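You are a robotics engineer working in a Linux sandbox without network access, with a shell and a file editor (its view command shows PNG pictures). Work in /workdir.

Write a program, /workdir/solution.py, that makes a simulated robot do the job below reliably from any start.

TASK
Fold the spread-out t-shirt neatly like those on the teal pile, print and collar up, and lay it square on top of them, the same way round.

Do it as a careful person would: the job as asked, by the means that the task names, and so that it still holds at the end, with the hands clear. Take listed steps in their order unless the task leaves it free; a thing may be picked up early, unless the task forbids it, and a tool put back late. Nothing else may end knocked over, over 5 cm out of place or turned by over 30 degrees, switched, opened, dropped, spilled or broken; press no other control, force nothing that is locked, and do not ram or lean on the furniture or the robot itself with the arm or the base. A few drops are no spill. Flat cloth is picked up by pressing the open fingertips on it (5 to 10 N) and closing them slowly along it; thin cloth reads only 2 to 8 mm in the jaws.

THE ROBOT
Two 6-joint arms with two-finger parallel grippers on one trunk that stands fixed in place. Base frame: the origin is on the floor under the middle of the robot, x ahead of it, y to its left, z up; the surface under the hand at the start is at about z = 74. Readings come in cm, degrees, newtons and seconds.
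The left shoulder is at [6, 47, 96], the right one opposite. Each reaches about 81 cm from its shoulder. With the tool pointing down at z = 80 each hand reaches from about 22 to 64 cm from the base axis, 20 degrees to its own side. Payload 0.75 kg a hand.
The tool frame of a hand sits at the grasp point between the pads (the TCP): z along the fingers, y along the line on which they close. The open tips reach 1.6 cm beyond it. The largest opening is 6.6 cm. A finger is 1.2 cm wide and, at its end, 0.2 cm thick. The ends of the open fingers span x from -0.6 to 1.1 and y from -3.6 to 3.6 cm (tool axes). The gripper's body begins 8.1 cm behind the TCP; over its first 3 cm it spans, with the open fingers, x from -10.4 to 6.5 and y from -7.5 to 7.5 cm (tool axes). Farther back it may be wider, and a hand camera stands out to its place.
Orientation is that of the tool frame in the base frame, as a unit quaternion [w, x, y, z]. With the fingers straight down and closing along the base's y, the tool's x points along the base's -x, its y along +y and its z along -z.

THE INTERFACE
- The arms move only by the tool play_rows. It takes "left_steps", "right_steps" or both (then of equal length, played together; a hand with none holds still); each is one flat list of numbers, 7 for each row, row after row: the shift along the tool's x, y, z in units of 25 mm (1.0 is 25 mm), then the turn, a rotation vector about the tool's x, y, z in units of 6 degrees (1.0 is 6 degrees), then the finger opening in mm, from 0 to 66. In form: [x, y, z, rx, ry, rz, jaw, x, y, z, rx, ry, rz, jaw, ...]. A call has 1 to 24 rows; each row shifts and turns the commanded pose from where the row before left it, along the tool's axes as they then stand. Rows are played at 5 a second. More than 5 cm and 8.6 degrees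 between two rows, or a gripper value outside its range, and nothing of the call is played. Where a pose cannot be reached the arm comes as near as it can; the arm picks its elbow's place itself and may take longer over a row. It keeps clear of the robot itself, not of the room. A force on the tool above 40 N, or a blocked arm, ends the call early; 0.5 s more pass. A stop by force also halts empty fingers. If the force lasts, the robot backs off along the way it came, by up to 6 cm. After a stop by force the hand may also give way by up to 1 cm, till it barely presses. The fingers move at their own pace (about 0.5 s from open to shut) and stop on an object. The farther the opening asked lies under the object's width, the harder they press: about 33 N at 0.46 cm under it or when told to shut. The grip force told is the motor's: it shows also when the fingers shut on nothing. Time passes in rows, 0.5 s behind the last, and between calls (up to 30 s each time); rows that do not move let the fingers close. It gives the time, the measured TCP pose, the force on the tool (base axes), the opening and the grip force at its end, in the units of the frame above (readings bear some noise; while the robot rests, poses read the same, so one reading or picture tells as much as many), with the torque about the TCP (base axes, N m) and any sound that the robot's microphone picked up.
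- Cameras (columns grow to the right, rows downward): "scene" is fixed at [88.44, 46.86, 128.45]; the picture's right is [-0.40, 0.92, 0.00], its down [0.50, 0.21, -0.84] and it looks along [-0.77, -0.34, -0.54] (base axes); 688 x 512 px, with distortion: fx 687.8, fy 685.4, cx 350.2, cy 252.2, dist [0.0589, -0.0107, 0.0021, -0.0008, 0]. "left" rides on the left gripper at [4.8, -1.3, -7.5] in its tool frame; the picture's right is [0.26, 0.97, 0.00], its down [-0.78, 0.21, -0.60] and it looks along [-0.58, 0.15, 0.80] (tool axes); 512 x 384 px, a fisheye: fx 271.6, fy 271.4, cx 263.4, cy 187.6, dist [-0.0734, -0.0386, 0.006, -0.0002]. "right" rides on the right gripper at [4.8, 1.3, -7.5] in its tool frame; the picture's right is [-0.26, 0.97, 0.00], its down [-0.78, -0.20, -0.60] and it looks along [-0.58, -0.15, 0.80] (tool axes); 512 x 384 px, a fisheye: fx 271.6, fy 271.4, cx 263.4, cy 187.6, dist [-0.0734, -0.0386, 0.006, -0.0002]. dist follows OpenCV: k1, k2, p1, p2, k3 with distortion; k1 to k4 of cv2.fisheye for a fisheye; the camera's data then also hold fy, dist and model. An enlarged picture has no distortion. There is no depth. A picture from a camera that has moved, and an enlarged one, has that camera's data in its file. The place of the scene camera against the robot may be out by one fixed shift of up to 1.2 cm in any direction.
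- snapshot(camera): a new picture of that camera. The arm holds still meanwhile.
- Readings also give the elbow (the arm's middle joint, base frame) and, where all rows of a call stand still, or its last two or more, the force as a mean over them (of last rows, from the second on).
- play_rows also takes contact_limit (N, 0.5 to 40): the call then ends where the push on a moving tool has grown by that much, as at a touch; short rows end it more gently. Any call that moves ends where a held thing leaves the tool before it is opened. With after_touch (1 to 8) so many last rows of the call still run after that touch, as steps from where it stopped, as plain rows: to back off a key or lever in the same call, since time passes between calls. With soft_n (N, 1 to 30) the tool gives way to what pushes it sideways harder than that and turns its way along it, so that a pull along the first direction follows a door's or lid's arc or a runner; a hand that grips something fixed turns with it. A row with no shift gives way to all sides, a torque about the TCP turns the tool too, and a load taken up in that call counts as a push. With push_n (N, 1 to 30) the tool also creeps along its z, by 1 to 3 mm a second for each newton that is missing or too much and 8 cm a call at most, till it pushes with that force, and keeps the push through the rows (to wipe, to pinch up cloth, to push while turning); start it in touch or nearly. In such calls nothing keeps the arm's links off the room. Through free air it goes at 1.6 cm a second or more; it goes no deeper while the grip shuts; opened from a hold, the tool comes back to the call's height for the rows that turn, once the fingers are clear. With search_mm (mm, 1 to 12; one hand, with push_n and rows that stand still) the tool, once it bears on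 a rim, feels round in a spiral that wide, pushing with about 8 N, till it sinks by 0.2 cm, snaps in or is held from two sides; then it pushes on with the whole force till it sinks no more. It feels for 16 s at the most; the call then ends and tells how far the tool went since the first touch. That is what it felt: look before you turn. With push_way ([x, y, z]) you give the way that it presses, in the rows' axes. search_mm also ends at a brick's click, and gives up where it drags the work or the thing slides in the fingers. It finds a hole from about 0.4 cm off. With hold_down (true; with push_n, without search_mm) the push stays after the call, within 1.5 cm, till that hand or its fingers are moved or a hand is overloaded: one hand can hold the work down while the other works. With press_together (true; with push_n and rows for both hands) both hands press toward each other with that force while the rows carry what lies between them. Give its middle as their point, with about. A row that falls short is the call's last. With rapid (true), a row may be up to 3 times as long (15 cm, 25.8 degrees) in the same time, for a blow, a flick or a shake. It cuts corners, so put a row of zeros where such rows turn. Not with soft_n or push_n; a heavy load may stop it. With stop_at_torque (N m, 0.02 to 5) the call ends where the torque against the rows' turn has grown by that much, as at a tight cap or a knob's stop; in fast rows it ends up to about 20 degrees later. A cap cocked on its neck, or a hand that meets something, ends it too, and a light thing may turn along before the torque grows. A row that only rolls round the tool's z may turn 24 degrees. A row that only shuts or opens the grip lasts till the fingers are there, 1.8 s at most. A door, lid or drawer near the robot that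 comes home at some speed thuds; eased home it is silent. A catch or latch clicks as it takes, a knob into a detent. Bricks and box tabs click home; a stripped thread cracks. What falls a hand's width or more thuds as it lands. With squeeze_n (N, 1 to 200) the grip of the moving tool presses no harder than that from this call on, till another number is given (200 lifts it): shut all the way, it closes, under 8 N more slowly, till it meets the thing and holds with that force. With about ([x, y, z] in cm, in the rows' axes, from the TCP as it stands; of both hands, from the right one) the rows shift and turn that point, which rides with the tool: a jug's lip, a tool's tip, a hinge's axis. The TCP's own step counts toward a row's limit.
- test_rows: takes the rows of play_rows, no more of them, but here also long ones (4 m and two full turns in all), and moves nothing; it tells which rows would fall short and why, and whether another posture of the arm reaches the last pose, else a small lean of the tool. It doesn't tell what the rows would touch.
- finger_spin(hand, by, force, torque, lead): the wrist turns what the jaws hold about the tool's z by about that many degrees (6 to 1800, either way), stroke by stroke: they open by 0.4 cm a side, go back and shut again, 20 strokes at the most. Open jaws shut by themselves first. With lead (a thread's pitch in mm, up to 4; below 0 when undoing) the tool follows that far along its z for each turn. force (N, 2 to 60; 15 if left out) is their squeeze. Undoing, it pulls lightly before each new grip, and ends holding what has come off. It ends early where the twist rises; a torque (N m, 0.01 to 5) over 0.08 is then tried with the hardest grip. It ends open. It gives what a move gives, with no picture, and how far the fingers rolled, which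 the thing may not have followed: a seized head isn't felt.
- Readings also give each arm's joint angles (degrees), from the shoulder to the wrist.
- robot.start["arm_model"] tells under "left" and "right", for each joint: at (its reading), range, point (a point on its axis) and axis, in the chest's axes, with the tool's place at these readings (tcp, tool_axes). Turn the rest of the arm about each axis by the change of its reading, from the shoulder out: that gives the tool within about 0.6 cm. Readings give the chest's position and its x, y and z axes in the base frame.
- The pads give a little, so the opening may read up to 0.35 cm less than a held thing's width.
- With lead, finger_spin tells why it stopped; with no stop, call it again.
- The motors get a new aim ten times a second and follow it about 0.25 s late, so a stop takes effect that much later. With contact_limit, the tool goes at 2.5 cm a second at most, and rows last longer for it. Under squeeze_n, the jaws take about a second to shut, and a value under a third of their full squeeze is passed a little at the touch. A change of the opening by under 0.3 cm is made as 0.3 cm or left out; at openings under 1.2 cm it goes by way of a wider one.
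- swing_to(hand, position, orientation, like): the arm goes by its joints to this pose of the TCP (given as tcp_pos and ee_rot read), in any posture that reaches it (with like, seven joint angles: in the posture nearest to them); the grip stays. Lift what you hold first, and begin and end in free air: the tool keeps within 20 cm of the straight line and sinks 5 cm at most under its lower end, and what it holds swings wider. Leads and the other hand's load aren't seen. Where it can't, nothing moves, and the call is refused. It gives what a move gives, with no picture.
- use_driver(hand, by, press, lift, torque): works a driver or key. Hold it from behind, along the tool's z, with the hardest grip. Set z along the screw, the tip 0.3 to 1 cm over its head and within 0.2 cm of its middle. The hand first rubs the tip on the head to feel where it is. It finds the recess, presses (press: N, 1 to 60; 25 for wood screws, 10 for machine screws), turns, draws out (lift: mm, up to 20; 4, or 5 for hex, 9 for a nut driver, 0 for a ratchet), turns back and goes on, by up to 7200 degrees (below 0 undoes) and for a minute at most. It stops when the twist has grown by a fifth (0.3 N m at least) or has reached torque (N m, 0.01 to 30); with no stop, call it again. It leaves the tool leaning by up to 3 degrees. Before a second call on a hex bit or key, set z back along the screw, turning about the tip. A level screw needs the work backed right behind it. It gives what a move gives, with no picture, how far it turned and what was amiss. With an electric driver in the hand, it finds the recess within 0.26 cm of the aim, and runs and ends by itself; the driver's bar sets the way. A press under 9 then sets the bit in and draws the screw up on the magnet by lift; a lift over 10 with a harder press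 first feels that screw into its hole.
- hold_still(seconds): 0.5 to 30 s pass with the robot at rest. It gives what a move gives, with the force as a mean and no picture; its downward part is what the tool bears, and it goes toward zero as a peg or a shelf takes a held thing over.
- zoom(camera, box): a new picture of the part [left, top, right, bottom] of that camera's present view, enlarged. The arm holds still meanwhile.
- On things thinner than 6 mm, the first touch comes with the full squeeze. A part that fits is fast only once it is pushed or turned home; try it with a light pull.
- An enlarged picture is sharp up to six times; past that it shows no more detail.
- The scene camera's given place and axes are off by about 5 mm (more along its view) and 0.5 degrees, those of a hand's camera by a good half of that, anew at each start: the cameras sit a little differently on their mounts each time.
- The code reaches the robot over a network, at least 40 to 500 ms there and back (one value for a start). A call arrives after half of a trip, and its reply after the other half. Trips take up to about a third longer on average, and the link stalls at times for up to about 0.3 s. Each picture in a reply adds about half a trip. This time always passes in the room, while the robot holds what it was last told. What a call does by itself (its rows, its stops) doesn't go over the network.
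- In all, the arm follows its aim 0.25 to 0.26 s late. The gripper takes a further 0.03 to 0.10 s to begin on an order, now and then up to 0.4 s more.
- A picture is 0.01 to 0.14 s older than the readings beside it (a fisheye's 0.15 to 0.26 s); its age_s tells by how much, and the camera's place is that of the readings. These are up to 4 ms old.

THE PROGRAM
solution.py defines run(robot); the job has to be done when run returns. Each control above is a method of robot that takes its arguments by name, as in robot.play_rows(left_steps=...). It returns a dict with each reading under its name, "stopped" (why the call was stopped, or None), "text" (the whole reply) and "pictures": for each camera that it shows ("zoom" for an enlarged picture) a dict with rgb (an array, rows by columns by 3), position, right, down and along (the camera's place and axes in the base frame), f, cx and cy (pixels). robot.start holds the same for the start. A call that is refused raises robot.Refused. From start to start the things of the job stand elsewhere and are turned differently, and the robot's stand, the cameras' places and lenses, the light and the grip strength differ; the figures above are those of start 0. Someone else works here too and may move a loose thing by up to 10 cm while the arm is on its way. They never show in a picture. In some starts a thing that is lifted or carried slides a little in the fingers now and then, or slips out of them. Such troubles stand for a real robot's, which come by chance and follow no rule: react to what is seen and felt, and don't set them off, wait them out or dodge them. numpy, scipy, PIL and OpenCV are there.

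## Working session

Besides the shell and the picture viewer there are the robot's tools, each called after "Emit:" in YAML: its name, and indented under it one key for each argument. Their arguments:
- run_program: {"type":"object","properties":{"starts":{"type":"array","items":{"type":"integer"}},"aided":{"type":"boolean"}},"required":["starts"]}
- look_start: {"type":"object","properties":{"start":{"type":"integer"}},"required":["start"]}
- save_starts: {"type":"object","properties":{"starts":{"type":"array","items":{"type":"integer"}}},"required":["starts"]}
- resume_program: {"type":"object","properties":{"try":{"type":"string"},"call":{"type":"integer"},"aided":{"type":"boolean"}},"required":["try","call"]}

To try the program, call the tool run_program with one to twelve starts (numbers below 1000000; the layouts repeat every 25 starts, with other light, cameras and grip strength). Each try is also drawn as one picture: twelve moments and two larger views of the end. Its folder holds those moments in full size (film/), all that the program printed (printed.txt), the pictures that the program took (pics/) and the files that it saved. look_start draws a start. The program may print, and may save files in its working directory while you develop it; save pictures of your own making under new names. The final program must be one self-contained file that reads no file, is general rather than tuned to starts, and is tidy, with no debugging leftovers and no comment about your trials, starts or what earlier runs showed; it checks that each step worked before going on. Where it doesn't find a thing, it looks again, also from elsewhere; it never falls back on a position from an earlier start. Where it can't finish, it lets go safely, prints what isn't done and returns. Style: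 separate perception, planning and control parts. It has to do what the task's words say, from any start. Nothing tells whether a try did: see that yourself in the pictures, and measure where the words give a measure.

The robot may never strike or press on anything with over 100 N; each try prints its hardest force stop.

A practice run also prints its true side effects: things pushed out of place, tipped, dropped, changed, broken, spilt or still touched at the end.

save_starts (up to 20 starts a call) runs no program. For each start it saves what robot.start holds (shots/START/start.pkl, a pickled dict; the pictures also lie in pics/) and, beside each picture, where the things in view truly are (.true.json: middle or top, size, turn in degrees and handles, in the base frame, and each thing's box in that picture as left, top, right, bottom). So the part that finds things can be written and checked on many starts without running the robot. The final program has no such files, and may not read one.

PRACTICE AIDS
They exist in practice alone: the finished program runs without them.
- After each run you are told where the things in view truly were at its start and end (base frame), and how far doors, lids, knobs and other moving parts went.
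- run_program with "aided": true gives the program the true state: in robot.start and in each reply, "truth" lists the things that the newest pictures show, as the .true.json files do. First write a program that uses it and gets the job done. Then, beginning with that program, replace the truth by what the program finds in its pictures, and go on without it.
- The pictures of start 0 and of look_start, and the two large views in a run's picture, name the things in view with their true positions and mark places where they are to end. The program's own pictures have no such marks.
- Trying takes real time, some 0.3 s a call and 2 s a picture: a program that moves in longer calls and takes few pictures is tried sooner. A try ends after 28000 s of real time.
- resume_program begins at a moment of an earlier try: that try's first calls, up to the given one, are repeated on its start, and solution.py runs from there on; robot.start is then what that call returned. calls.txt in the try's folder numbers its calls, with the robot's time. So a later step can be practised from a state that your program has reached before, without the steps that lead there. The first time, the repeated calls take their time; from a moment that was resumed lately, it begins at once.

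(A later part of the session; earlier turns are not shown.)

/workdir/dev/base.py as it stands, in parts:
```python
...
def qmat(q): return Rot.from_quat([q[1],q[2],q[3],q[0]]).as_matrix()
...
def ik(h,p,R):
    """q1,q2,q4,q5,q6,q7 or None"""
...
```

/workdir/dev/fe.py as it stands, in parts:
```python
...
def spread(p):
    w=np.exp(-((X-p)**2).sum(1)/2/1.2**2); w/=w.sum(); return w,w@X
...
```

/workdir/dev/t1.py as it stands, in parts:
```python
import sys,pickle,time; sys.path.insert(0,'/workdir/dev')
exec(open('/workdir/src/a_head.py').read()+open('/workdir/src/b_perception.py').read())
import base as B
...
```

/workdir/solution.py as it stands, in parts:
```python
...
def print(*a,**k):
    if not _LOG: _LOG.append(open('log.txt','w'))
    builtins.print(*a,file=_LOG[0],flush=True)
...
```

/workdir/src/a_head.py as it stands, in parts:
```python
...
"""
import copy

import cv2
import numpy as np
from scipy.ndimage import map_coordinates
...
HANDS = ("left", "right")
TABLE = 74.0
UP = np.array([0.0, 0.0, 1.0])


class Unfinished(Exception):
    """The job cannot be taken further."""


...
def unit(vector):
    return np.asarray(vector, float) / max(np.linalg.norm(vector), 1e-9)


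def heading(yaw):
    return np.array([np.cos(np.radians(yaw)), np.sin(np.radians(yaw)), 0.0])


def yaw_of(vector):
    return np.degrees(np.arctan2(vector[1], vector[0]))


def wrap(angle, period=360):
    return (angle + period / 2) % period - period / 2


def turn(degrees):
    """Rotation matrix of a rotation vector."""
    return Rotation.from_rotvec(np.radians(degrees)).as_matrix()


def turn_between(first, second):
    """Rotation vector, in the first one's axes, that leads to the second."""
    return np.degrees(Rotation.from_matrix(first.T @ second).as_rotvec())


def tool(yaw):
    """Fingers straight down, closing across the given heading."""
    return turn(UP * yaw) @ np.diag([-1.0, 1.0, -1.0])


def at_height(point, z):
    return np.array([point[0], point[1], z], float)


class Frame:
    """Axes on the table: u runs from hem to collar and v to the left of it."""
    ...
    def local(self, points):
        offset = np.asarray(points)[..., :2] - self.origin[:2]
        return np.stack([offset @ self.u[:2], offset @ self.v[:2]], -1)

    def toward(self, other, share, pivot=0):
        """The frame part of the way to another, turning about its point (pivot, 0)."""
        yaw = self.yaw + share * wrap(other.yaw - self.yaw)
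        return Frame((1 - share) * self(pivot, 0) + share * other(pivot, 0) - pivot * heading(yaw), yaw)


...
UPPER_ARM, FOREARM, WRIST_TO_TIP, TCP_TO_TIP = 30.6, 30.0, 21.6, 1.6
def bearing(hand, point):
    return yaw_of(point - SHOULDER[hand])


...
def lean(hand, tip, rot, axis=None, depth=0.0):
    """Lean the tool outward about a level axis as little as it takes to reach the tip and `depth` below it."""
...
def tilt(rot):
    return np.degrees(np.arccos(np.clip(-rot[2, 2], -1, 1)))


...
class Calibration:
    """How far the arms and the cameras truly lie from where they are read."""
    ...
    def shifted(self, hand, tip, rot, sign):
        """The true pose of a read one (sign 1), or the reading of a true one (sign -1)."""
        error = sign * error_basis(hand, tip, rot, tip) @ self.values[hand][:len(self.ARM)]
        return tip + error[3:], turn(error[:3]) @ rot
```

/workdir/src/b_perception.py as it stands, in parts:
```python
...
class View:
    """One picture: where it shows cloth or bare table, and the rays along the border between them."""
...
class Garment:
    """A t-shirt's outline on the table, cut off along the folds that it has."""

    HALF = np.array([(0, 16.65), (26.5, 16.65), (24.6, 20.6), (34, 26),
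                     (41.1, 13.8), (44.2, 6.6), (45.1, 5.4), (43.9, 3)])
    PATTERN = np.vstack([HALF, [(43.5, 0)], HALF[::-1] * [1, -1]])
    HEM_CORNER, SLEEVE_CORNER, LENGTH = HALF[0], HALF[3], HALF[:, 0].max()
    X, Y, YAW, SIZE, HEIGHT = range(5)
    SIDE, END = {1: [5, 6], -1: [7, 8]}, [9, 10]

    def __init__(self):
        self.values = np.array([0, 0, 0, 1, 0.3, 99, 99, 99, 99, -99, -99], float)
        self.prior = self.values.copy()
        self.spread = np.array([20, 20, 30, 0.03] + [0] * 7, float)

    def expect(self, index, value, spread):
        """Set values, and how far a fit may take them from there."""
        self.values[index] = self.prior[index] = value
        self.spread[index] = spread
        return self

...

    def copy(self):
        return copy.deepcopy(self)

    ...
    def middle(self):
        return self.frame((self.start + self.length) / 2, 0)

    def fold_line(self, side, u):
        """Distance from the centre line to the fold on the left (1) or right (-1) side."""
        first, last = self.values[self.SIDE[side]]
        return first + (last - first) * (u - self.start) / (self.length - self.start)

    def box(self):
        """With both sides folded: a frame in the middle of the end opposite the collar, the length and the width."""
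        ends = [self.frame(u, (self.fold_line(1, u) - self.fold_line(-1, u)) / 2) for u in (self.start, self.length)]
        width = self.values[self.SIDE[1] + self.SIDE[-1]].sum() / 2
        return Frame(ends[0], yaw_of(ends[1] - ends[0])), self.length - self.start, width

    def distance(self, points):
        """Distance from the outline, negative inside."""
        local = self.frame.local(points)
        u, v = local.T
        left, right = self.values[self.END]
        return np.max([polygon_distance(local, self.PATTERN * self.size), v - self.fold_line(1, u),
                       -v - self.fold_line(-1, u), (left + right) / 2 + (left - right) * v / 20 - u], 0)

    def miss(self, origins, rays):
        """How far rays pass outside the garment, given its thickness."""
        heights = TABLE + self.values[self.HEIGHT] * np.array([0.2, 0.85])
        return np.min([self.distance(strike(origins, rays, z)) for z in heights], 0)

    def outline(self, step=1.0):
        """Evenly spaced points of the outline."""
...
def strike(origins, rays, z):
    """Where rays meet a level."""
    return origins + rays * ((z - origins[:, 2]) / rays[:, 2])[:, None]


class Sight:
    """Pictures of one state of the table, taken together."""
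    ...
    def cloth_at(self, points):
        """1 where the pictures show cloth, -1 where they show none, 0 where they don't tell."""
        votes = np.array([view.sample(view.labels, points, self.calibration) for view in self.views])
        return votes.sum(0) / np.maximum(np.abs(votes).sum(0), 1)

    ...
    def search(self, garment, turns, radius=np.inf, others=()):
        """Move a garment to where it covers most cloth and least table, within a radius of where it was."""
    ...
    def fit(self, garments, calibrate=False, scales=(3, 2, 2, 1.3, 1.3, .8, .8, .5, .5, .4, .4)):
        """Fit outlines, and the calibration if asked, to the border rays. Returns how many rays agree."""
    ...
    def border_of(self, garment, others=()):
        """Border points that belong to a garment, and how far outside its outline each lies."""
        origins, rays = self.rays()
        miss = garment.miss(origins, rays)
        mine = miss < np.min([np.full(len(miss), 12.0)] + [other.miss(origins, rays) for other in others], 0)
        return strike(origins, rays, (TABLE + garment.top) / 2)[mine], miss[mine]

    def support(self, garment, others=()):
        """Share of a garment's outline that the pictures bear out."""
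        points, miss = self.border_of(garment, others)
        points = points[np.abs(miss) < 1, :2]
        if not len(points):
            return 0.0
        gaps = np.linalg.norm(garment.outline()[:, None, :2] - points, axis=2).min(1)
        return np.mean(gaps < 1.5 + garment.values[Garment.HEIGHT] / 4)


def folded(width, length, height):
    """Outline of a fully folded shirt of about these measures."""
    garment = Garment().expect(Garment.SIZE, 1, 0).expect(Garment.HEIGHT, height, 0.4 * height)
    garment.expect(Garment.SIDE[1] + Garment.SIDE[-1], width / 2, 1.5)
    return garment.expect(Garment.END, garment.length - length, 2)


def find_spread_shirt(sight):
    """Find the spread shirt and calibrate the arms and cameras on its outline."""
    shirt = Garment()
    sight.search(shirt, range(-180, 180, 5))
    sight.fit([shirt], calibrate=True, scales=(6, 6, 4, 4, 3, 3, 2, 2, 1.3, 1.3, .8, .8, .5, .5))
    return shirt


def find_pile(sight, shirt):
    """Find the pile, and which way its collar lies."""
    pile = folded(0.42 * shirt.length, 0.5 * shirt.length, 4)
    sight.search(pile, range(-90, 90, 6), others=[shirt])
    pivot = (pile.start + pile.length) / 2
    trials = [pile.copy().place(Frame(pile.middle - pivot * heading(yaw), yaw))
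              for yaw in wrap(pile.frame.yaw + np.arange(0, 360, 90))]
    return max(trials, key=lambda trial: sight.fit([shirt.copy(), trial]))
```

```bash
cd /workdir; python3 - <<'E'
s=open('src/a_head.py').read()
s=s.replace("import copy\n","import copy\nimport re\nfrom collections import namedtuple\n")
s=s.replace('''UP = np.array([0.0, 0.0, 1.0])
''','''UP = np.array([0.0, 0.0, 1.0])
LEFT, RIGHT = 1, -1
OPEN = 66

Pose = namedtuple("Pose", "tip rot jaw")
''')
open('src/a_head.py','w').write(s)
s=open('src/b_perception.py').read()
s=s.replace('''    SIDE, END = {1: [5, 6], -1: [7, 8]}, [9, 10]
''','''    SIDE, END = {LEFT: [5, 6], RIGHT: [7, 8]}, [9, 10]
    THIN, NO_FOLD = 0.3, 99
''')
s=s.replace("np.array([0, 0, 0, 1, 0.3, 99, 99, 99, 99, -99, -99], float)","np.array([0, 0, 0, 1, self.THIN] + [self.NO_FOLD] * 4 + [-self.NO_FOLD] * 2, float)")
s=s.replace('''        heights = TABLE + self.values[self.HEIGHT] * np.array([0.2, 0.85])
        return np.min([self.distance(strike(origins, rays, z)) for z in heights], 0)
''','''        left, right = (self.values[self.HEIGHT] if self.is_folded(side) else self.THIN for side in (LEFT, RIGHT))
        height = np.where(self.frame.local(strike(origins, rays, TABLE))[:, 1] > 0, left, right)
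        return np.min([self.distance(strike(origins, rays, TABLE + share * height)) for share in (0.2, 0.85)], 0)
''')
s=s.replace('''    def fold_line(self, side, u):
        """Distance from the centre line to the fold on the left (1) or right (-1) side."""''','''    def is_folded(self, side):
        return self.values[self.SIDE[side]].max() < self.NO_FOLD / 2

    def fold_line(self, side, u):
        """Distance from the centre line to the fold on one side."""''')
s=s.replace("fold_line(1,","fold_line(LEFT,").replace("fold_line(-1,","fold_line(RIGHT,").replace("SIDE[1]","SIDE[LEFT]").replace("SIDE[-1]","SIDE[RIGHT]")
s=s.replace('''    def copy(self):''','''    def keep_shape(self, slack):
        """Take the measured shape as known, but for this much slack in the folds."""
        folds = [index for index in self.SIDE[LEFT] + self.SIDE[RIGHT] + self.END if self.spread[index]]
        self.expect(folds, self.values[folds], slack)
        return self.expect([self.SIZE, self.HEIGHT], self.values[[self.SIZE, self.HEIGHT]], 0)

    def copy(self):''')
s=s.replace('''        ends = [self.frame(u, (self.fold_line(LEFT, u) - self.fold_line(RIGHT, u)) / 2) for u in (self.start, self.length)]''','''        ends = [self.frame(u, (self.fold_line(LEFT, u) - self.fold_line(RIGHT, u)) / 2)
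                for u in (self.start, self.length)]''')
s=s.replace('''    def support(self''','''    def agreement(self, garments):
        """Share of the border near the garments that runs along their outlines."""
        origins, rays = self.rays()
        miss = np.min([garment.miss(origins, rays) for garment in garments], 0)
        return (np.sum(np.abs(miss) < 1.5) + 10) / (np.sum(miss < 12) + 10)

    def bare_area(self, garment):
        """Square cm of table that show where a garment should lie."""
        return np.sum(self.cloth_at(self.GRID[garment.distance(self.GRID) < -1.5]) < -0.5)

    def support(self''')
s=s.replace('''def folded(width, length, height):
    """Outline of a fully folded shirt of about these measures."""
    garment = Garment().expect(Garment.SIZE, 1, 0)''','''def folded(size, width, length, height):
    """Outline of a fully folded shirt of about these measures."""
    garment = Garment().expect(Garment.SIZE, size, 0)''')
s=s.replace("folded(0.42 * shirt.length","folded(shirt.size, 0.42 * shirt.length")
open('src/b_perception.py','w').write(s)
E
cat > src/c_planning.py <<'E'
# ---------------------------------------------------------------- planning

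VIEWPOINTS = [{"left": ((42, 30, 98), 50), "right": ((40, -4, 98), -50)},
              {"left": ((45, 33, 106), -80), "right": ((40, -22, 106), 80)},
              {"left": ((28, 22, 110), 0), "right": ((30, -14, 110), 20)}]
NEAREST_X = 25.0  # nearer than this, a hand at the table meets the robot's own frame

# A station is a place for the shirt where both hands reach all that a fold needs. The shirt is slid there by
# two fingertips on its leading side (holds, in its own axes), on a way that bulges round the pile.
Station = namedtuple("Station", "frame holds bulge")
SIDE_STATIONS = {LEFT: Station(Frame((39.5, -4), 62), {"left": (38, 12), "right": (7, -14)}, (0, 0)),
                 RIGHT: Station(Frame((30.5, -5.5), 84), {"left": (35, 5), "right": (3, 4)}, (0, 0))}
ACROSS_STATION = Station(Frame((69.5, 1), 180), {"left": (37, -3), "right": (10, 5)}, (5, 6))

# A grip is the pose in which open fingers press on the cloth, and the hand's shift while they close.
Grip = namedtuple("Grip", "pose shift")


def reaching(hand, tip, yaw, jaw, apart=0.0, depth=1.0):
    """Pose at a tip, leaning outward about the closing axis by `apart`, and further if the reach asks for it."""
    rot = tool(yaw)
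    axis = rot[:, 1] * np.sign(rot[:, 1] @ heading(bearing(hand, tip) - 90))
    return Pose(tip, lean(hand, tip, turn(axis * apart) @ rot, depth=depth), jaw)


def view_poses(viewpoint):
    return {hand: reaching(hand, np.array(tip, float), yaw, OPEN) for hand, (tip, yaw) in viewpoint.items()}


def raised(pose, height):
    return pose._replace(tip=pose.tip + height * UP)


def clear_of_pile(station, shirt, pile):
    """The station, moved to the left as far as it takes for the shirt to lie clear of the pile."""
    frame = station.frame
    while pile.distance(shirt.copy().place(frame).outline()).min() < 2.5:
        frame = Frame(frame.origin + (0, 0.5, 0), frame.yaw)
    return station._replace(frame=frame)


def plan_slide(shirt, station):
    """Fingertip paths that slide the shirt to a station and keep it taut between the hands."""
    start, goal = shirt.frame, station.frame
    bulge = at_height(station.bulge, 0) * min(abs(wrap(goal.yaw - start.yaw)) / 90, 1)

    def frame_at(share):
        frame = start.toward(goal, share, shirt.length / 2)
        return Frame(frame.origin + bulge * np.sin(np.pi * share), frame.yaw)

    def usable(hand, hold):
        tips = [frame_at(share)(*hold) for share in (0, 0.5, 1)]
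        return all(tip[0] > NEAREST_X + 1.5 and tilt(reaching(hand, tip, 0, 0).rot) < 30 for tip in tips)

    inside = start.local(Sight.GRID[shirt.distance(Sight.GRID) < -2.2])
    holds = {}
    for hand, wanted in station.holds.items():
        nearest = inside[np.argsort(np.linalg.norm(inside - np.multiply(wanted, shirt.size), axis=1))]
        holds[hand] = next((hold for hold in nearest if usable(hand, hold)), None)
    if any(hold is None for hold in holds.values()) or np.linalg.norm(holds["left"] - holds["right"]) < 20:
        raise Unfinished("the shirt lies where the hands cannot slide it")

    way = max(np.linalg.norm(goal(*hold) - start(*hold)) for hold in holds.values())
    frames = [frame_at(share) for share in np.linspace(0, 1, int(way / 1.6) + 3)]
    halfway, paths = frame_at(0.5), {}
    for hand, hold in holds.items():
        stretch = 0.5 * unit(hold - np.mean(list(holds.values()), 0))
        yaw = bearing(hand, halfway(*hold)) - halfway.yaw
        paths[hand] = [reaching(hand, frame(*(hold + stretch * min(i / 3, 1)), shirt.top), frame.yaw + yaw, 0, depth=3)
                       for i, frame in enumerate(frames)]
    return paths


class SideFold:
    """One side is taken at hem and sleeve, carried over in an arc and stroked flat."""

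    JAW, STROKE_JAW = 40, 25
    EDGE = {"left": (32.3, 25.0), "right": (2.2, 16.65)}
    TAKE_UP = {"left": 6.6, "right": 5.4}  # cloth in the fingers, below them and in the bend of the fold
    STROKE = {"left": 6.0, "right": 5.0}

    def __init__(self, shirt, side, line, edge_offsets):
        frame, self.inward = shirt.frame, -side * shirt.frame.v
        self.yaw, self.grips, self.ends = frame.yaw, {}, {}
        self.height = (shirt.top if shirt.is_folded(-side) else TABLE + 0.6) + 1.7
        for hand, (u, v) in self.edge_points(shirt).items():
            tip = frame(u, side * (v - 1), TABLE + Garment.THIN) + edge_offsets[hand]
            rot = tool(frame.yaw)
            pose = Pose(tip, lean(hand, tip, rot, axis=rot[:, 1], depth=2), self.JAW)
            self.grips[hand] = Grip(pose, self.inward * 0.9)
            self.ends[hand] = frame(u, side * (2 * line(u) - v + self.TAKE_UP[hand]), self.height)

    @classmethod
    def edge_points(cls, shirt):
        return {hand: np.multiply(point, shirt.size) for hand, point in cls.EDGE.items()}

    def within_reach(self):
        grips = [grip.pose for grip in self.grips.values()]
        strokes = [path[-1] for path in self.release().values()]
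        return (all(tilt(pose.rot) < 20 for pose in grips) and all(tilt(pose.rot) < 30 for pose in strokes)
                and all(pose.tip[0] > NEAREST_X - 1.5 for pose in grips + strokes))

    def carry(self, tips):
        paths = {}
        for hand, start in tips.items():
            end = self.ends[hand] + 1.3 * UP
            rise = 0.4 * np.linalg.norm(end - start)
            paths[hand] = [reaching(hand, start + (end - start) * (1 - np.cos(angle)) / 2 + rise * np.sin(angle) * UP,
                                    self.yaw, 0) for angle in np.linspace(0, np.pi, 13)[1:]]
        return paths

    def release(self):
        return {hand: [reaching(hand, end + self.inward * way, self.yaw, jaw)
                       for way, jaw in stroke(self.STROKE[hand], self.STROKE_JAW)]
                for hand, end in self.ends.items()}


def stroke(length, jaw):
    """Way and jaw opening, step by step, of letting go and stroking on."""
    return [(0, 0), (0.25, jaw)] + [(0.25 + length * share, jaw) for share in (0.15, 0.4, 0.7, 1)]


def side_by_side(frame, places, jaws=0, half_span=7.2):
    """Paths of both hands, leaning apart, through places (u, z) on the axis of a frame that points ahead."""
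    jaws = np.broadcast_to(jaws, len(places))
    return {hand: [reaching(hand, frame(u, side * half_span, z), frame.yaw + side * 70, jaw, apart=11, depth=1.5)
                   for (u, z), jaw in zip(places, jaws)]
            for hand, side in zip(HANDS, (LEFT, RIGHT))}


def joined(*parts):
    return {hand: [pose for part in parts for pose in part[hand]] for hand in parts[0]}


class FoldAcross:
    """The strip is lifted by its shoulders, which draws the hem nearer, and the collar is laid over the hem."""

    JAW, INSET, LIFT = 40, 2.5, 22.5

    def __init__(self, strip, length):
        box, self.strip_length, _ = strip.box()
        self.frame, self.length = Frame(box(self.strip_length, 0), box.yaw + 180), length
        poses = side_by_side(self.frame, [(self.INSET, TABLE + 0.5)], self.JAW, half_span=6.9)
        self.grips = {hand: Grip(path[0], self.frame.u * 0.8) for hand, path in poses.items()}

    def within_reach(self):
        return all(NEAREST_X - 1 < grip.pose.tip[0] < NEAREST_X + 5 and abs(grip.pose.tip[1]) < 13
                   for grip in self.grips.values()) and abs(wrap(self.frame.yaw)) < 8

    def lift(self):
        return side_by_side(self.frame, [(self.INSET + 0.6 + np.sin(np.pi * share), TABLE + 1 + self.LIFT * share)
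                                         for share in np.linspace(0, 1, 8)[1:]])

    def drawn_hem(self, tips):
        """Where the hem comes to lie, along the frame, with the fingertips lifted to these places."""
        tip = np.mean(list(tips.values()), 0)
        return self.frame.local(tip)[0] + self.strip_length - self.INSET - (0.9 * (tip[2] - TABLE) - 5.7)

    def spine(self, hem):
        """Where the fold has to lie for the upper half to get its length."""
        return hem - (self.strip_length - self.length - 3.0)

    def end(self, hem):
        return self.spine(hem) + self.length - 4.9

    def carry(self, hem):
        start, over, end = self.INSET + 0.6, self.spine(hem) - 2, self.end(hem)
        top = TABLE + self.length - 1.4
        level = [((start + over) / 2, (top + TABLE + self.LIFT) / 2), (over, top)]
        arc = [(over + (end - over) * np.sin(angle), TABLE + 4.5 + (top - TABLE - 4.5) * np.cos(angle))
               for angle in np.linspace(0, np.pi / 2, 10)[1:]]
        return side_by_side(self.frame, level + arc)

    def release(self, hem):
        ways, jaws = zip(*stroke(4.5, 25))
        return side_by_side(self.frame, [(self.end(hem) + way, TABLE + 3.5) for way in ways], jaws)


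class Transfer:
    """The folded shirt is taken at the corners of its fold, hung over the pile and laid down collar first."""

    JAW, INSET, LIFT = 55, 1.2, 27

    def __init__(self, parcel):
        self.frame, self.length, _ = parcel.box()
        poses = side_by_side(self.frame, [(self.INSET, TABLE + 1.3)], self.JAW, half_span=6.9)
        self.grips = {hand: Grip(path[0], self.frame.u * 0.85) for hand, path in poses.items()}

    def lift(self):
        return side_by_side(self.frame, [(self.INSET + 10 * share ** 2, TABLE + 2 + self.LIFT * share)
                                         for share in np.linspace(0, 1, 7)[1:]])

    def target(self, pile):
        """The frame that the folded shirt gets when it lies centred on the pile."""
        box, length, _ = pile.box()
        return Frame(box((length - self.length) / 2, 0), box.yaw)

    def carry(self, pile):
        target = self.target(pile)
        start = Frame(self.frame(self.INSET + 10, 0), self.frame.yaw)
        end = Frame(target(self.length + 1, 1.5), target.yaw)
        return joined(*[side_by_side(start.toward(end, share), [(0, pile.top + self.length + 2.5)])
                        for share in np.linspace(0, 1, 7)[1:]])

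    def lower(self, pile):
        target, parts = self.target(pile), []
        for share in np.linspace(0, 1, 13):
            back = (share + np.sin(share * np.pi / 2)) / 2
            high = (1 - share + np.cos(share * np.pi / 2)) / 2
            place = (2 + (self.length - 1) * (1 - back), pile.top + 3 + (self.length - 4.5) * high)
            parts.append(side_by_side(Frame(target(0, 1.5 * (1 - share)), target.yaw), [place]))
        return joined(*parts)

    def release(self, pile):
        ways, jaws = zip(*stroke(0.3, 45))
        return side_by_side(self.target(pile), [(2 - way, pile.top + 2.5) for way in ways], jaws)


E
cat > src/d_control.py <<'E'
# ---------------------------------------------------------------- control

class Arms:
    """Moves the hands through true poses, and tells where they are and whether they hold cloth."""

    MAX_ROWS, MAX_SHIFT, MAX_TURN = 24, 4.9, 8.4

    def __init__(self, robot, calibration):
        self.robot, self.calibration, self.reading = robot, calibration, robot.start
        self.aim = {hand: Pose(*self.read(hand), min(10 * self.reading[f"{hand}_opening"], OPEN)) for hand in HANDS}

    def read(self, hand):
        w, x, y, z = self.reading[f"{hand}_ee_rot"]
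        rot = Rotation.from_quat([x, y, z, w]).as_matrix()
        return np.array(self.reading[f"{hand}_tcp_pos"]) + TCP_TO_TIP * rot[:, 2], rot

    def pose(self, hand):
        return Pose(*self.calibration.shifted(hand, *self.read(hand), 1), self.aim[hand].jaw)

    def tips(self):
        return {hand: self.pose(hand).tip for hand in HANDS}

    def holds(self, hand):
        return self.aim[hand].jaw == 0 and self.reading[f"{hand}_opening"] > 0.1

    def follow(self, paths, step=4.4, trim=(0, 0, 0), **options):
        """Go through paths of equal length. `trim` is the share of the present lag to make up for, by axis."""
        poses = {}
        for hand, path in paths.items():
            lag = np.clip(self.aim[hand].tip - self.read(hand)[0], -2.5, 2.5) * trim
            poses[hand] = [self.aim[hand]]
            for pose in path:
                tip, rot = self.calibration.shifted(hand, pose.tip, pose.rot, -1)
                poses[hand].append(Pose(tip + lag, rot, pose.jaw))
        rows = []
        for legs in zip(*[zip(path, path[1:]) for path in poses.values()]):
            count = max(max(np.linalg.norm(b.tip - a.tip) / step, np.linalg.norm(turn_between(a.rot, b.rot)) / 7.5)
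                        for a, b in legs)
            for share in np.linspace(0, 1, int(count) + 2)[1:]:
                rows.append({hand: self._between(hand, a, b, share) for hand, (a, b) in zip(poses, legs)})
        return self._play(rows, options)

    @staticmethod
    def _between(hand, first, second, share):
        tip = first.tip + share * (second.tip - first.tip)
        rot = first.rot @ turn(share * turn_between(first.rot, second.rot))
        return Pose(tip, lean(hand, tip, rot), first.jaw + share * (second.jaw - first.jaw))

    def _step(self, hand, pose):
        """The seven numbers that take a hand's aim toward a pose."""
        aim = self.aim[hand]
        twist = turn_between(aim.rot, pose.rot)
        twist *= min(1, self.MAX_TURN / max(np.linalg.norm(twist), 1e-9))
        rot = aim.rot @ turn(twist)
        swing = TCP_TO_TIP * (rot[:, 2] - aim.rot[:, 2])
        shift = pose.tip - aim.tip - swing
        shift *= min(1, self.MAX_SHIFT / max(np.linalg.norm(shift), 1e-9))
        self.aim[hand] = Pose(aim.tip + shift + swing, rot, float(np.clip(pose.jaw, 0, OPEN)))
        return [float(value) for value in (*aim.rot.T @ shift / 2.5, *twist / 6, self.aim[hand].jaw)]

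    def _play(self, rows, options):
        """Play rows, going on past those that fall short. False if a force or repeated stops ended it."""
        stops = 0
        while rows:
            batch = rows[:self.MAX_ROWS]
            steps = {f"{hand}_steps": [value for row in batch for value in self._step(hand, row[hand])]
                     for hand in batch[0]}
            self.reading = self.robot.play_rows(**steps, **options)
            stopped = self.reading["stopped"] or ""
            early = re.search(r"(?:stopped in|the arm can:) row (\d+)", self.reading["text"])
            done = int(np.clip(int(early.group(1)), 1, len(batch))) if early else len(batch)
            last, rows = batch[done - 1], rows[done:]
            if early or stopped or "push_n" in options:
                for hand, pose in last.items():
                    self.aim[hand] = Pose(*self.read(hand), pose.jaw)
            if "push_n" in options and rows:
                sunk = {hand: self.aim[hand].tip[2] - pose.tip[2] for hand, pose in last.items()}
                rows = [{hand: raised(pose, sunk[hand]) for hand, pose in row.items()} for row in [last] * 2 + rows]
            stops += bool(early)
            if (stopped and "left the tool" not in stopped) or stops > 8:
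                return False
        return True

    def travel(self, goals):
        """Rise clear of the cloth, then go to poses in free air."""
        paths = {}
        for hand, goal in goals.items():
            here = self.pose(hand)
            clear = raised(here, float(np.clip(TABLE + 15 - here.tip[2], 0, 8)))
            paths[hand] = [clear, goal, goal]
        if not self.follow(paths):
            raise Unfinished("an arm was stopped on its way")

    def hover(self, poses):
        """Come to rest above poses, from the outside so that the hands keep apart while they turn."""
        above = {hand: raised(pose, 7) for hand, pose in poses.items()}
        outward = 4 * unit(above["left"].tip - above["right"].tip)
        self.travel({hand: pose._replace(tip=pose.tip + side * outward + 4 * UP)
                     for (hand, pose), side in zip(sorted(above.items()), (LEFT, RIGHT))})
        self.follow({hand: [pose, pose] for hand, pose in above.items()})

    def press(self, paths, force, rest):
        """Set the fingertips on the first poses of paths, then go along them while pressing down."""
        self.follow({hand: [raised(path[0], 2), raised(path[0], 0.6)] for hand, path in paths.items()})
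        return self.follow({hand: [raised(path[0], 0.2)] * rest + [raised(pose, 0.2) for pose in path[1:]]
                            for hand, path in paths.items()}, trim=(1, 1, 0.7), push_n=force)

    def pinch(self, grips):
        """Press the open fingers on the cloth and close them slowly. Returns the hands that got none."""
        shares = np.r_[np.linspace(0, 1, 8), 1]
        self.press({hand: [Pose(pose.tip + shift * share, pose.rot, pose.jaw * (1 - share)) for share in shares]
                    for hand, (pose, shift) in grips.items()}, force=6, rest=6)
        return [hand for hand in grips if not self.holds(hand)]

    def let_go(self, hands=HANDS):
        """Lift the fingertips off, open them and rise."""
        poses = {hand: self.pose(hand) for hand in hands}
        self.follow({hand: [raised(pose, 1.5), raised(pose, 1.8)._replace(jaw=40), raised(pose, 6)._replace(jaw=40)]
                     for hand, pose in poses.items()})

    def views(self, cameras=HANDS + ("scene",), pictures=None):
        """New pictures, or given ones, of the robot as it stands."""
        return [View(camera, (pictures or self.robot.snapshot(camera=camera)["pictures"])[camera],
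                     self.read(camera) if camera in HANDS else None) for camera in cameras]


E
cat > src/e_job.py <<'E'
# ---------------------------------------------------------------- the job

class Job:
    TRIES = 3

    def __init__(self, robot):
        self.calibration = Calibration()
        self.arms = Arms(robot, self.calibration)
        self.start_pictures = robot.start["pictures"]
        self.shirt = self.pile = self.sight = None
        self.width = self.length = 0.0

    def look_from(self, viewpoints):
        views = []
        for viewpoint in viewpoints:
            self.arms.travel(view_poses(viewpoint))
            views += self.arms.views()
        return views

    def well_seen(self):
        return min(self.sight.support(self.shirt, [self.pile]), self.sight.support(self.pile, [self.shirt])) > 0.6

    def survey(self):
        """Find shirt and pile, calibrate the robot on them and take the pile's measures."""
        views = self.arms.views(self.start_pictures, self.start_pictures)
        for _ in range(self.TRIES):
            self.sight = Sight(views + self.look_from(VIEWPOINTS), self.calibration)
            self.shirt = find_spread_shirt(self.sight)
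            self.pile = find_pile(self.sight, self.shirt)
            self.sight.fit([self.shirt, self.pile], calibrate=True, scales=(1, .7, .5, .4, .3, .3, .3))
            if self.well_seen():
                _, length, width = self.pile.box()
                self.width, self.length = width + 1.2, length + 0.6
                self.shirt.keep_shape(0)
                self.pile.keep_shape(0)
                return
            views = []
        raise Unfinished("no spread shirt and pile were found")

    def observe(self):
        """Find shirt and pile again near where they should be, from more places if need be."""
        for viewpoints in (VIEWPOINTS[1:], VIEWPOINTS):
            self.sight = Sight(self.look_from(viewpoints), self.calibration)
            self.sight.search(self.shirt, range(-24, 25, 4), 15, others=[self.pile])
            self.sight.search(self.pile, range(-18, 19, 6), 12, others=[self.shirt])
            self.sight.fit([self.shirt, self.pile])
            if self.well_seen():
                return
        raise Unfinished("the shirt doesn't lie as it should")

    def approach(self, poses):
        """Hover over poses and check that the shirt still lies as it was seen; if not, look for it again."""
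        self.arms.hover(poses)
        if Sight(self.arms.views(), self.calibration).agreement([self.shirt, self.pile]) > 0.6:
            return True
        self.observe()
        return False

    def slide_to(self, station):
        station = clear_of_pile(station, self.shirt, self.pile)
        paths = plan_slide(self.shirt, station)
        if not self.approach({hand: path[0] for hand, path in paths.items()}):
            return
        self.arms.press(paths, force=3, rest=5)
        start, tips = self.shirt.frame, self.arms.tips()
        holds = {hand: start.local(path[0].tip) for hand, path in paths.items()}
        yaw = yaw_of(tips["left"] - tips["right"]) - yaw_of(holds["left"] - holds["right"])
        self.shirt.place(Frame(tips["right"] - Frame((0, 0), yaw)(*holds["right"]), yaw))
        self.observe()

    def grasp(self, grips):
        """Pinch the cloth with both hands, a little farther in for a hand that misses."""
        if not self.approach({hand: grip.pose for hand, grip in grips.items()}):
            return False
        missed = self.arms.pinch(grips)
        if missed:
            self.arms.let_go(missed)
            again = {hand: Grip(pose._replace(tip=pose.tip + shift), shift) for hand, (pose, shift) in grips.items()}
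            missed = self.arms.pinch({hand: again[hand] for hand in missed})
        if missed:
            self.arms.let_go()
            self.observe()
        return not missed

    def plan_side_fold(self, side):
        """Fold so that the width comes right and the collar stays near the middle."""
        shirt, half = self.shirt, self.width / 2

        def line(u):
            return half + (np.clip(0.6 * (half - shirt.fold_line(-side, u)), -1, 1) if shirt.is_folded(-side) else 0)

        offsets = {hand: self.sight.local_offset(shirt, shirt.frame(u, side * v))
                   for hand, (u, v) in SideFold.edge_points(shirt).items()}
        return SideFold(shirt, side, line, offsets)

    def fold_side(self, side):
        for _ in range(2 * self.TRIES):
            fold = self.plan_side_fold(side)
            if not fold.within_reach():
                self.slide_to(SIDE_STATIONS[side])
            elif self.grasp(fold.grips):
                self.arms.follow(fold.carry(self.arms.tips()))
                self.arms.follow(fold.release(), trim=(1, 1, 0.7))
                self.shirt.expect(Garment.SIDE[side], self.width / 2, 3).expect(Garment.HEIGHT, 1.2, 0)
                self.observe()
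                return
        raise Unfinished("the side of the shirt could not be taken up")

    def fold_across(self):
        for _ in range(2 * self.TRIES):
            fold = FoldAcross(self.shirt, self.length)
            if not fold.within_reach():
                self.slide_to(ACROSS_STATION)
            elif self.grasp(fold.grips):
                self.arms.follow(fold.lift(), step=3.5)
                hem = fold.drawn_hem(self.arms.tips())
                self.arms.views()
                self.arms.follow(fold.carry(hem), step=3.5)
                self.arms.follow(fold.release(hem), trim=(1, 1, 0.7))
                self.shirt = folded(self.shirt.size, self.width, self.length, 2.2)
                self.shirt.place(Frame(fold.frame(fold.spine(hem) - self.shirt.start, 0), fold.frame.yaw))
                self.observe()
                return
        raise Unfinished("the shoulders of the shirt could not be taken up")

    def lay_on_pile(self):
        for _ in range(2 * self.TRIES):
            transfer = Transfer(self.shirt)
            if self.grasp(transfer.grips):
                self.arms.follow(joined(transfer.lift(), transfer.carry(self.pile)), step=3.5)
                self.arms.views()
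                self.arms.follow(transfer.lower(self.pile), step=2.5)
                self.arms.follow(transfer.release(self.pile), trim=(1, 1, 0.7))
                self.sight = Sight(self.look_from(VIEWPOINTS[1:]), self.calibration)
                return
        raise Unfinished("the folded shirt could not be taken up")


def run(robot):
    job = Job(robot)
    steps = [("find the shirt and the pile", job.survey),
             ("fold the left side", lambda: job.fold_side(LEFT)),
             ("fold the right side", lambda: job.fold_side(RIGHT)),
             ("fold the shirt in half", job.fold_across),
             ("lay it on the pile", job.lay_on_pile)]
    for number, (_, step) in enumerate(steps):
        try:
            step()
        except (Unfinished, robot.Refused) as reason:
            print(f"Stopped: {reason}. Not done: {', '.join(name for name, _ in steps[number:])}.")
            job.arms.let_go()
            return
    print("The shirt is folded and lies on the pile.")
E
python3 - <<'E'
s=open('/workdir/src/b_perception.py').read()
s=s.replace('''    def agreement(self''','''    def local_offset(self, garment, point):
        """How far the cloth round a point of the outline lies off the fitted shape."""
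        points, miss = self.border_of(garment)
        near = (np.linalg.norm(points - point, axis=1) < 6) & (np.abs(miss) < 2.5)
        points, miss = points[near], miss[near]
        normal = np.stack([garment.distance(points + 1e-3 * axis) - garment.distance(points)
                           for axis in np.eye(3)], -1) / 1e-3
        return np.linalg.solve(normal.T @ normal + 5 * np.eye(3), normal.T @ miss)

    def agreement(self''')
open('/workdir/src/b_perception.py','w').write(s)
E
cat > src/z_debug.py <<'E'


# ================================================================ DEBUG
import pickle as _pk, time as _tm, builtins as _bi, traceback as _tb
_LOG = []
_T0 = _tm.time()
_REC = {'shots': [], 'states': []}
np.set_printoptions(linewidth=200, suppress=True)
def log(*a):
    if not _LOG: _LOG.append(open('log.txt', 'w'))
    _bi.print(*a, file=_LOG[0], flush=True)
def _things(r):
    t = r.get('truth') or []
    return t['things'] if isinstance(t, dict) else t
class _Proxy:
    def __init__(s, robot):
        s.r = robot; s.start = robot.start; s.Refused = robot.Refused; s.n = 0; s.job = None; s.truth = {}; s.note(robot.start)
    def note(s, r):
        for t in _things(r):
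            if 'own_corners' in t: s.truth['shirt'] = t
            elif 'size' in t: s.truth['pile%d' % (t['centre'][2] > 76)] = t
    def snapshot(s, camera):
        r = s.r.snapshot(camera=camera); s.n += 1; s.note(r)
        p = dict(r['pictures'][camera]); p['rgb'] = cv2.imencode('.jpg', p['rgb'], [cv2.IMWRITE_JPEG_QUALITY, 97, cv2.IMWRITE_JPEG_SAMPLING_FACTOR, cv2.IMWRITE_JPEG_SAMPLING_FACTOR_444])[1]
        _REC['shots'].append((s.n, camera, p, s.job.arms.read(camera) if camera in HANDS else None, dict(s.truth)))
        return r
    def play_rows(s, **k):
        import sys
        f = sys._getframe(1); names = []
        while f and len(names) < 6:
            if f.f_code.co_name not in ('_play', 'follow', 'wrapped', '<lambda>', '<listcomp>'): names.append(f.f_code.co_name)
            if f.f_code.co_name == 'run': break
            f = f.f_back
        r = s.r.play_rows(**k); s.n += 1; s.note(r); a = s.job.arms; a.reading = r
        o = f"[{s.n} t={r['time_s']:.1f} real={_tm.time()-_T0:.0f}] {'<'.join(names[:3])} rows={max(len(v) for kk, v in k.items() if 'steps' in kk)//7} {r['stopped'] or ''}"
        for h in HANDS:
            if h + '_steps' in k:
                p, R = a.read(h)
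                o += f"\n    {h[0]} p={a.pose(h).tip.round(1)} dp={(p-a.aim[h].tip).round(1)} tilt={tilt(R):.0f} F={np.round(r.get(h+'_mean force', r[h+'_force']),0)} op={r[h+'_opening']} g={r[h+'_grasp_force']} q={[int(v) for v in r[h+'_joint angles']]}"
        for l in r['text'].split('\n'):
            if not l.startswith(('left_', 'right_', 'chest', 'time_s', 'left joints', 'right joints', 'stops so far')): o += '\n    >> ' + l[:220]
        log(o); return r
def _state(job, tag):
    px = job.arms.robot; g = job.shirt
    _REC['states'].append((tag, len(_REC['shots']), g.values.copy() if g else None, job.pile.values.copy() if job.pile else None, {k: v.copy() for k, v in job.calibration.values.items()}, dict(px.truth)))
    if g is None or job.sight is None: return
    pts, miss = job.sight.border_of(g, [job.pile]); m = np.sort(miss) if len(miss) > 10 else np.zeros(11)
    log(f"STATE {tag} shots={len(_REC['shots'])} pose={g.values[:3].round(1)} size={g.size:.3f} h={g.values[4]:.1f} folds={g.values[5:].round(1)} sup={job.sight.support(g,[job.pile]):.2f}/{job.sight.support(job.pile,[g]):.2f} miss={m[5]:.1f}..{m[-6]:.1f} pile={job.pile.middle[:2].round(1)} {job.pile.box()[0].yaw:.1f}")
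    T = px.truth.get('shirt')
    if T: log('   TRUE', g.frame.local(np.array(T['own_corners'] + [T['neck']])).round(1).tolist(), 'top', T['top_z'])
def _wrap(cls, name, after):
    f = getattr(cls, name)
    def wrapped(self, *a, **k):
        out = f(self, *a, **k); after(self, out, *a); return out
    setattr(cls, name, wrapped)
_wrap(Job, 'survey', lambda j, o: (_state(j, 'survey'), log('   target', round(j.width, 1), round(j.length, 1), 'top', round(j.pile.top, 1), {k: v.round(1).tolist() for k, v in j.calibration.values.items()})))
_wrap(Job, 'observe', lambda j, o: _state(j, 'observe'))
_wrap(Job, 'lay_on_pile', lambda j, o: _state(j, 'final'))
_wrap(Sight, 'agreement', lambda s, o, g: log('   agreement %.2f bare %d' % (o, s.bare_area(g[0]))))
_wrap(Sight, 'local_offset', lambda s, o, g, p: log('   offset', o[:2].round(1)))
_JOB = []
def _hem(f, o, tips):
    _JOB.append(f); log('   hem predicted %.1f' % o, {h: t.round(1) for h, t in tips.items()})
_wrap(FoldAcross, 'drawn_hem', _hem)
def _carry(f, o, hem):
    j = _JOB[0]; T = j.arms.robot.truth.get('shirt')
    _REC['states'].append(('lifted', len(_REC['shots']), j.shirt.values.copy(), j.pile.values.copy(), j.calibration.values, dict(j.arms.robot.truth)))
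    if T: log('   hem used', np.round(hem, 1) if not isinstance(hem, Frame) else (f.frame.local(hem.origin).round(1), round(wrap(hem.yaw - f.frame.yaw), 1)), 'TRUE', f.frame.local(np.array(T['own_corners'][:2])).round(1).tolist())
_wrap(FoldAcross, 'carry', _carry)
_init = Job.__init__
def _job_init(self, robot):
    robot.job = self; _JOB.append(self); _init(self, robot)
Job.__init__ = _job_init
_run = run
def run(robot):
    px = _Proxy(robot)
    try:
        _run(px)
    except Exception:
        log(_tb.format_exc()); raise
    finally:
        try: _state(px.job, 'end')
        except Exception: log(_tb.format_exc())
        _pk.dump((robot.start, _REC), open('rec.pkl', 'wb'))
E
cat > mk.sh <<'E'
#!/bin/sh
# mk.sh [final | extra-file]
cd /workdir
cat src/a_head.py src/b_perception.py src/c_planning.py src/d_control.py src/e_job.py > main.py
if [ "$1" = final ]; then cp main.py solution.py; else cat main.py src/z_debug.py $1 > solution.py; fi
python3 -m pyflakes main.py 2>/dev/null; python3 -m py_compile solution.py; awk 'length>120{print FILENAME": "FNR": long"}' main.py
E
chmod +x mk.sh; ./mk.sh; python3 dev/t1.py | head -3
```

```text
0 shirt [0.28 0.53 0.16] 0.993 pile [-0.06  0.31] -0.9 [21.7 17.7 77.8] [ 8.   9.6  7.9  9.9 23.4 23. ] sup 1.00 1.00 print 58 0 1.3s
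     left [-0.7 -0.1  0.2  0.2  3.8 -0.2 -1.7  0.  -0.1 -0.  -0.  -0.2 -0.   0.2  0.1  0. ] [[0.6, 0.2, 0.1], [0.5, 0.4, 0.1]]
     right [-0.8 -0.8  0.1  0.1  2.1 -0.2  2.5 -0.   0.  -0.2 -0.2 -0.2 -0.  -0.   0.2  0.1] [[0.1, 0.3, 0.5], [0.2, 0.3, 0.6]]
```

```bash
cd /workdir; cat > dev/mock.py <<'E'
import sys,pickle,os; sys.path.insert(0,'/workdir/dev'); os.makedirs('/tmp/mock',exist_ok=True); os.chdir('/tmp/mock')
src=open('/workdir/solution.py').read(); exec(src)
import base as B
def orth(M): u,_,vt=np.linalg.svd(M); return u@vt
MP={'left':np.array([4.8,-1.3,-7.5]),'right':np.array([4.8,1.3,-7.5])}
MR={'left':orth(np.array([[.26,.97,0],[-.78,.21,-.6],[-.58,.15,.8]]).T),'right':orth(np.array([[-.26,.97,0],[-.78,-.2,-.6],[-.58,-.15,.8]]).T)}
ST=pickle.load(open('/workdir/runs/006_start0/shots.pkl','rb'))[0]
BOX=np.array([(x,y,z) for x in np.linspace(-10.4,6.5,8) for y in np.linspace(-7.5,7.5,7) for z in (-8.1,-11.1,-15)])
class Mock:
    class Refused(Exception): pass
    def __init__(s,shirt,pile):
        s.p={h:np.array(ST[h+'_tcp_pos'],float) for h in HANDS}; s.R={h:B.qmat(ST[h+'_ee_rot']) for h in HANDS}; s.j={h:66 for h in HANDS}; s.t=0; s.shirt=shirt; s.pile=pile; s.held={h:0 for h in HANDS}; s.n=0
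        s.start=s.read(); s.start['pictures']={c:s.pic(c) for c in ST['pictures']}
    def read(s):
        r={'stopped':None,'text':'','time_s':s.t}
        for h in HANDS:
            q=Rotation.from_matrix(s.R[h]).as_quat(); J=B.ik(h,s.p[h]+1.6*s.R[h][:,2],s.R[h])
            r.update({h+'_tcp_pos':list(s.p[h]),h+'_ee_rot':[q[3],*q[:3]],h+'_opening':max(s.j[h]/10,s.held[h]),h+'_force':[0,0,0],h+'_grasp_force':0,h+'_joint angles':[0]*6 if J is None else J})
        return r
    def pic(s,c):
        p=dict(ST['pictures'][c])
        if c in HANDS:
            M=s.R[c]@MR[c]; p.update(position=s.p[c]+s.R[c]@MP[c],right=M[:,0],down=M[:,1],along=M[:,2])
        H,W=p['rgb'].shape[:2]; uv=np.stack(np.meshgrid(np.arange(0,W,2.)+.5,np.arange(0,H,2.)+.5),-1).reshape(-1,1,2)
        K=np.array([[p['f'],0,p['cx']],[0,p['fy'],p['cy']],[0,0,1]]); xy=(cv2.fisheye.undistortPoints if c in HANDS else cv2.undistortPoints)(uv,K,np.array(p['dist'],float)).reshape(-1,2)
        d=np.c_[xy,np.ones(len(xy))]@np.array([p['right'],p['down'],p['along']]); d[:,2]=np.minimum(d[:,2],-.01); o=np.tile(p['position'],(len(d),1))
        j=_JOB[0] if _JOB else None; g=j.shirt if j and j.width else s.shirt
        m=np.minimum(g.miss(o,d),s.pile.miss(o,d))<0; im=np.where(m[:,None],[35,120,110],[200,198,195])
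        if j and j.width and g.start>0: im[np.linalg.norm(strike(o,d,g.top)[:,:2]-g.middle[:2],axis=1)<4]=[240,200,80]
        im[np.linalg.norm(strike(o,d,s.pile.top)[:,:2]-s.pile.middle[:2],axis=1)<4]=[240,200,80]
        im=cv2.resize(im.reshape(H//2,W//2,3).astype(np.uint8),(W,H))
        if c in HANDS: im[ST['pictures'][c]['rgb'].max(2)<60]=20
        p['rgb']=im; return p
    def snapshot(s,camera): return {'pictures':{camera:s.pic(camera)}}
    def play_rows(s,**k):
        s.n+=1; n=max(len(k.get(h+'_steps',[])) for h in HANDS)//7; assert 1<=n<=24; w=set(); s.t+=n/5+.5; gap=99; low=99
        for i in range(n):
            for h in HANDS:
                if h+'_steps' not in k: continue
                r=np.array(k[h+'_steps'][7*i:7*i+7]); assert np.linalg.norm(r[:3])<=2 and np.linalg.norm(r[3:6])*6<=8.6 and 0<=r[6]<=66
                s.p[h]=s.p[h]+s.R[h]@r[:3]*2.5; s.R[h]=s.R[h]@turn(r[3:6]*6)
                if r[6]>0: s.held[h]=0
                elif s.j[h]>0 and 'push_n' in k: s.held[h]=.3
                s.j[h]=r[6]; tip=s.p[h]+1.6*s.R[h][:,2]; q=B.ik(h,tip,s.R[h])
                if q is None or q[1]>69 or q[4]>124 or abs(q[5])>170 or tip[0]<22: w.add(f'{h} limit {tip.round(0)}')
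            a,b=[s.p[h]+BOX@s.R[h].T for h in HANDS]; gap=min(gap,np.linalg.norm(a[:,None]-b,axis=2).min()); ab=np.r_[a,b]
            low=min(low,(ab[:,2]-np.where(s.pile.distance(ab)<1,s.pile.top,74)).min())
        if w or gap<3 or low<3.5: print('call',s.n,'gap %.1f low %.1f'%(gap,low),list(w)[:2],s.p['left'].round(0),s.p['right'].round(0))
        return s.read()
for sh,pl in (((25,14,8),(38.1,-22.5)),((18.5,20,-6),(33.1,-27.5))):
    _JOB.clear(); pile=folded(1,17.8,22,3.9); pile.place(Frame((pl[0]-(pile.start+pile.length)/2,pl[1]),0))
    m=Mock(Garment().place(Frame(sh[:2],sh[2])),pile); run(m); print('time',m.t,'calls',m.n)
E
time python3 dev/mock.py; grep -E "STATE|agree|hem" /tmp/mock/log.txt | cut -c1-200 | head -24
```

```text
call 36 gap 2.6 low 4.0 [] [33. 12. 77.] [58. -2. 77.]
call 37 gap 1.3 low 2.8 [] [32.  4. 77.] [59. -4. 77.]
call 38 gap 1.3 low 8.5 [] [ 45.  33. 108.] [ 40. -22. 108.]
call 41 gap 0.2 low 11.2 [] [27.  8. 83.] [27. -6. 83.]
call 42 gap 0.1 low 4.8 [] [27.  8. 77.] [27. -6. 77.]
call 43 gap 0.1 low 4.4 [] [28.  8. 76.] [28. -6. 76.]
call 44 gap 0.4 low 6.1 [] [28.  8. 99.] [28. -7. 99.]
call 45 gap 0.8 low 7.7 [] [53.  8. 80.] [53. -7. 80.]
call 46 gap 1.8 low 6.3 [] [58.  9. 79.] [58. -7. 79.]
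call 50 gap 0.2 low 12.0 [] [37.  8. 84.] [37. -6. 84.]
call 51 gap 0.2 low 5.6 [] [37.  8. 78.] [37. -6. 77.]
call 52 gap 0.2 low 5.2 [] [38.  8. 77.] [38. -6. 77.]
call 53 gap 0.5 low 7.7 [] [ 50. -12. 104.] [ 51. -28. 105.]
The shirt is folded and lies on the pile.
time 156.69999999999996 calls 57
call 37 gap 2.5 low 4.0 [] [33. 12. 77.] [58. -2. 77.]
call 38 gap 1.4 low 4.0 [] [32.  4. 77.] [59. -4. 77.]
call 39 gap 1.4 low 8.5 [] [ 45.  33. 108.] [ 40. -22. 108.]
call 42 gap 0.1 low 11.2 [] [27.  8. 83.] [27. -6. 83.]
call 43 gap 0.1 low 4.8 [] [27.  8. 77.] [27. -6. 77.]
call 44 gap 0.1 low 4.4 [] [28.  8. 76.] [28. -6. 76.]
call 45 gap 0.4 low 6.1 [] [28.  8. 99.] [28. -7. 99.]
call 46 gap 0.7 low 11.1 [] [53.  8. 80.] [53. -7. 80.]
call 47 gap 1.8 low 7.8 [] [58.  8. 79.] [58. -7. 79.]
call 51 gap 0.1 low 12.0 [] [37.  8. 84.] [37. -6. 84.]
call 52 gap 0.1 low 5.6 [] [37.  8. 77.] [37. -6. 78.]
call 53 gap 0.1 low 5.2 [] [38.  8. 77.] [38. -6. 77.]
call 54 gap 0.4 low 7.7 [] [ 45. -16. 104.] [ 45. -32. 105.]
The shirt is folded and lies on the pile.
time 159.49999999999994 calls 59
STATE survey shots=9 pose=[24.9 14.   8. ] size=1.001 h=0.3 folds=[ 99.  99.  99.  99. -99. -99.] sup=1.00/1.00 miss=-0.3..0.3 pile=[ 38.1 -22.5] 0.1
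   agreement 0.93 bare 0
STATE observe shots=18 pose=[39.6 -4.5 62. ] size=1.001 h=0.3 folds=[ 99.  99.  99.  99. -99. -99.] sup=1.00/1.00 miss=-0.2..0.4 pile=[ 38.1 -22.5] 0.1
   agreement 0.96 bare 0
STATE observe shots=27 pose=[39.5 -4.5 62. ] size=1.001 h=1.2 folds=[  9.6   9.6  99.   99.  -99.  -99. ] sup=1.00/1.00 miss=-0.3..0.4 pile=[ 38.1 -22.5] 0.1
   agreement 0.96 bare 0
STATE observe shots=36 pose=[30.5 -6.  84. ] size=1.001 h=1.2 folds=[  9.6   9.6  99.   99.  -99.  -99. ] sup=1.00/1.00 miss=-0.3..0.4 pile=[ 38.1 -22.5] 0.1
   agreement 0.96 bare 0
STATE observe shots=45 pose=[30.5 -6.  84. ] size=1.001 h=1.2 folds=[  9.7   9.6   9.5   9.5 -99.  -99. ] sup=1.00/1.00 miss=-0.3..0.3 pile=[ 38.1 -22.5] 0.1
   agreement 0.95 bare 0
STATE observe shots=54 pose=[ 69.9   0.8 180. ] size=1.001 h=1.2 folds=[  9.6   9.6   9.6   9.6 -99.  -99. ] sup=1.00/1.00 miss=-0.2..0.3 pile=[ 38.1 -22.5] 0.1
   agreement 0.89 bare 0
   hem predicted 30.3 {'left': array([27.9,  8.1, 97.5]), 'right': array([27.9, -6.3, 97.5])}
STATE observe shots=66 pose=[ 13.1   1.  359.8] size=1.001 h=2.2 folds=[ 9.5  9.5  9.6  9.6 22.4 22.4] sup=1.00/1.00 miss=-8.1..0.2 pile=[ 38.1 -22.5] 0.1
   agreement 0.73 bare 0
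STATE final shots=78 pose=[ 13.1   1.  359.8] size=1.001 h=2.2 folds=[ 9.5  9.5  9.6  9.6 22.4 22.4] sup=1.00/1.00 miss=-8.1..0.2 pile=[ 38.1 -22.5] 0.1
STATE end shots=78 pose=[ 13.1   1.  359.8] size=1.001 h=2.2 folds=[ 9.5  9.5  9.6  9.6 22.4 22.4] sup=1.00/1.00 miss=-8.1..0.2 pile=[ 38.1 -22.5] 0.1
STATE survey shots=87 pose=[18.4 20.  -6. ] size=1.001 h=0.3 folds=[ 99.  99.  99.  99. -99. -99.] sup=1.00/1.00 miss=-0.3..0.3 pile=[ 33.1 -27.5] -0.0
   agreement 0.96 bare 0
STATE observe shots=96 pose=[39.6 -4.5 62. ] size=1.001 h=0.3 folds=[ 99.  99.  99.  99. -99. -99.] sup=1.00/1.00 miss=-0.2..0.4 pile=[ 33.1 -27.5] 0.1
   agreement 0.96 bare 0
STATE observe shots=105 pose=[39.5 -4.5 61.9] size=1.001 h=1.2 folds=[  9.6   9.6  99.   99.  -99.  -99. ] sup=1.00/1.00 miss=-0.3..0.3 pile=[ 33.1 -27.5] 0.1
   agreement 0.96 bare 0
STATE observe shots=114 pose=[30.4 -6.  84. ] size=1.001 h=1.2 folds=[  9.6   9.6  99.   99.  -99.  -99. ] sup=1.00/1.00 miss=-0.4..0.4 pile=[ 33.1 -27.5] 0.1
real	0m25.627s
user	0m27.814s
sys	0m3.268s
```

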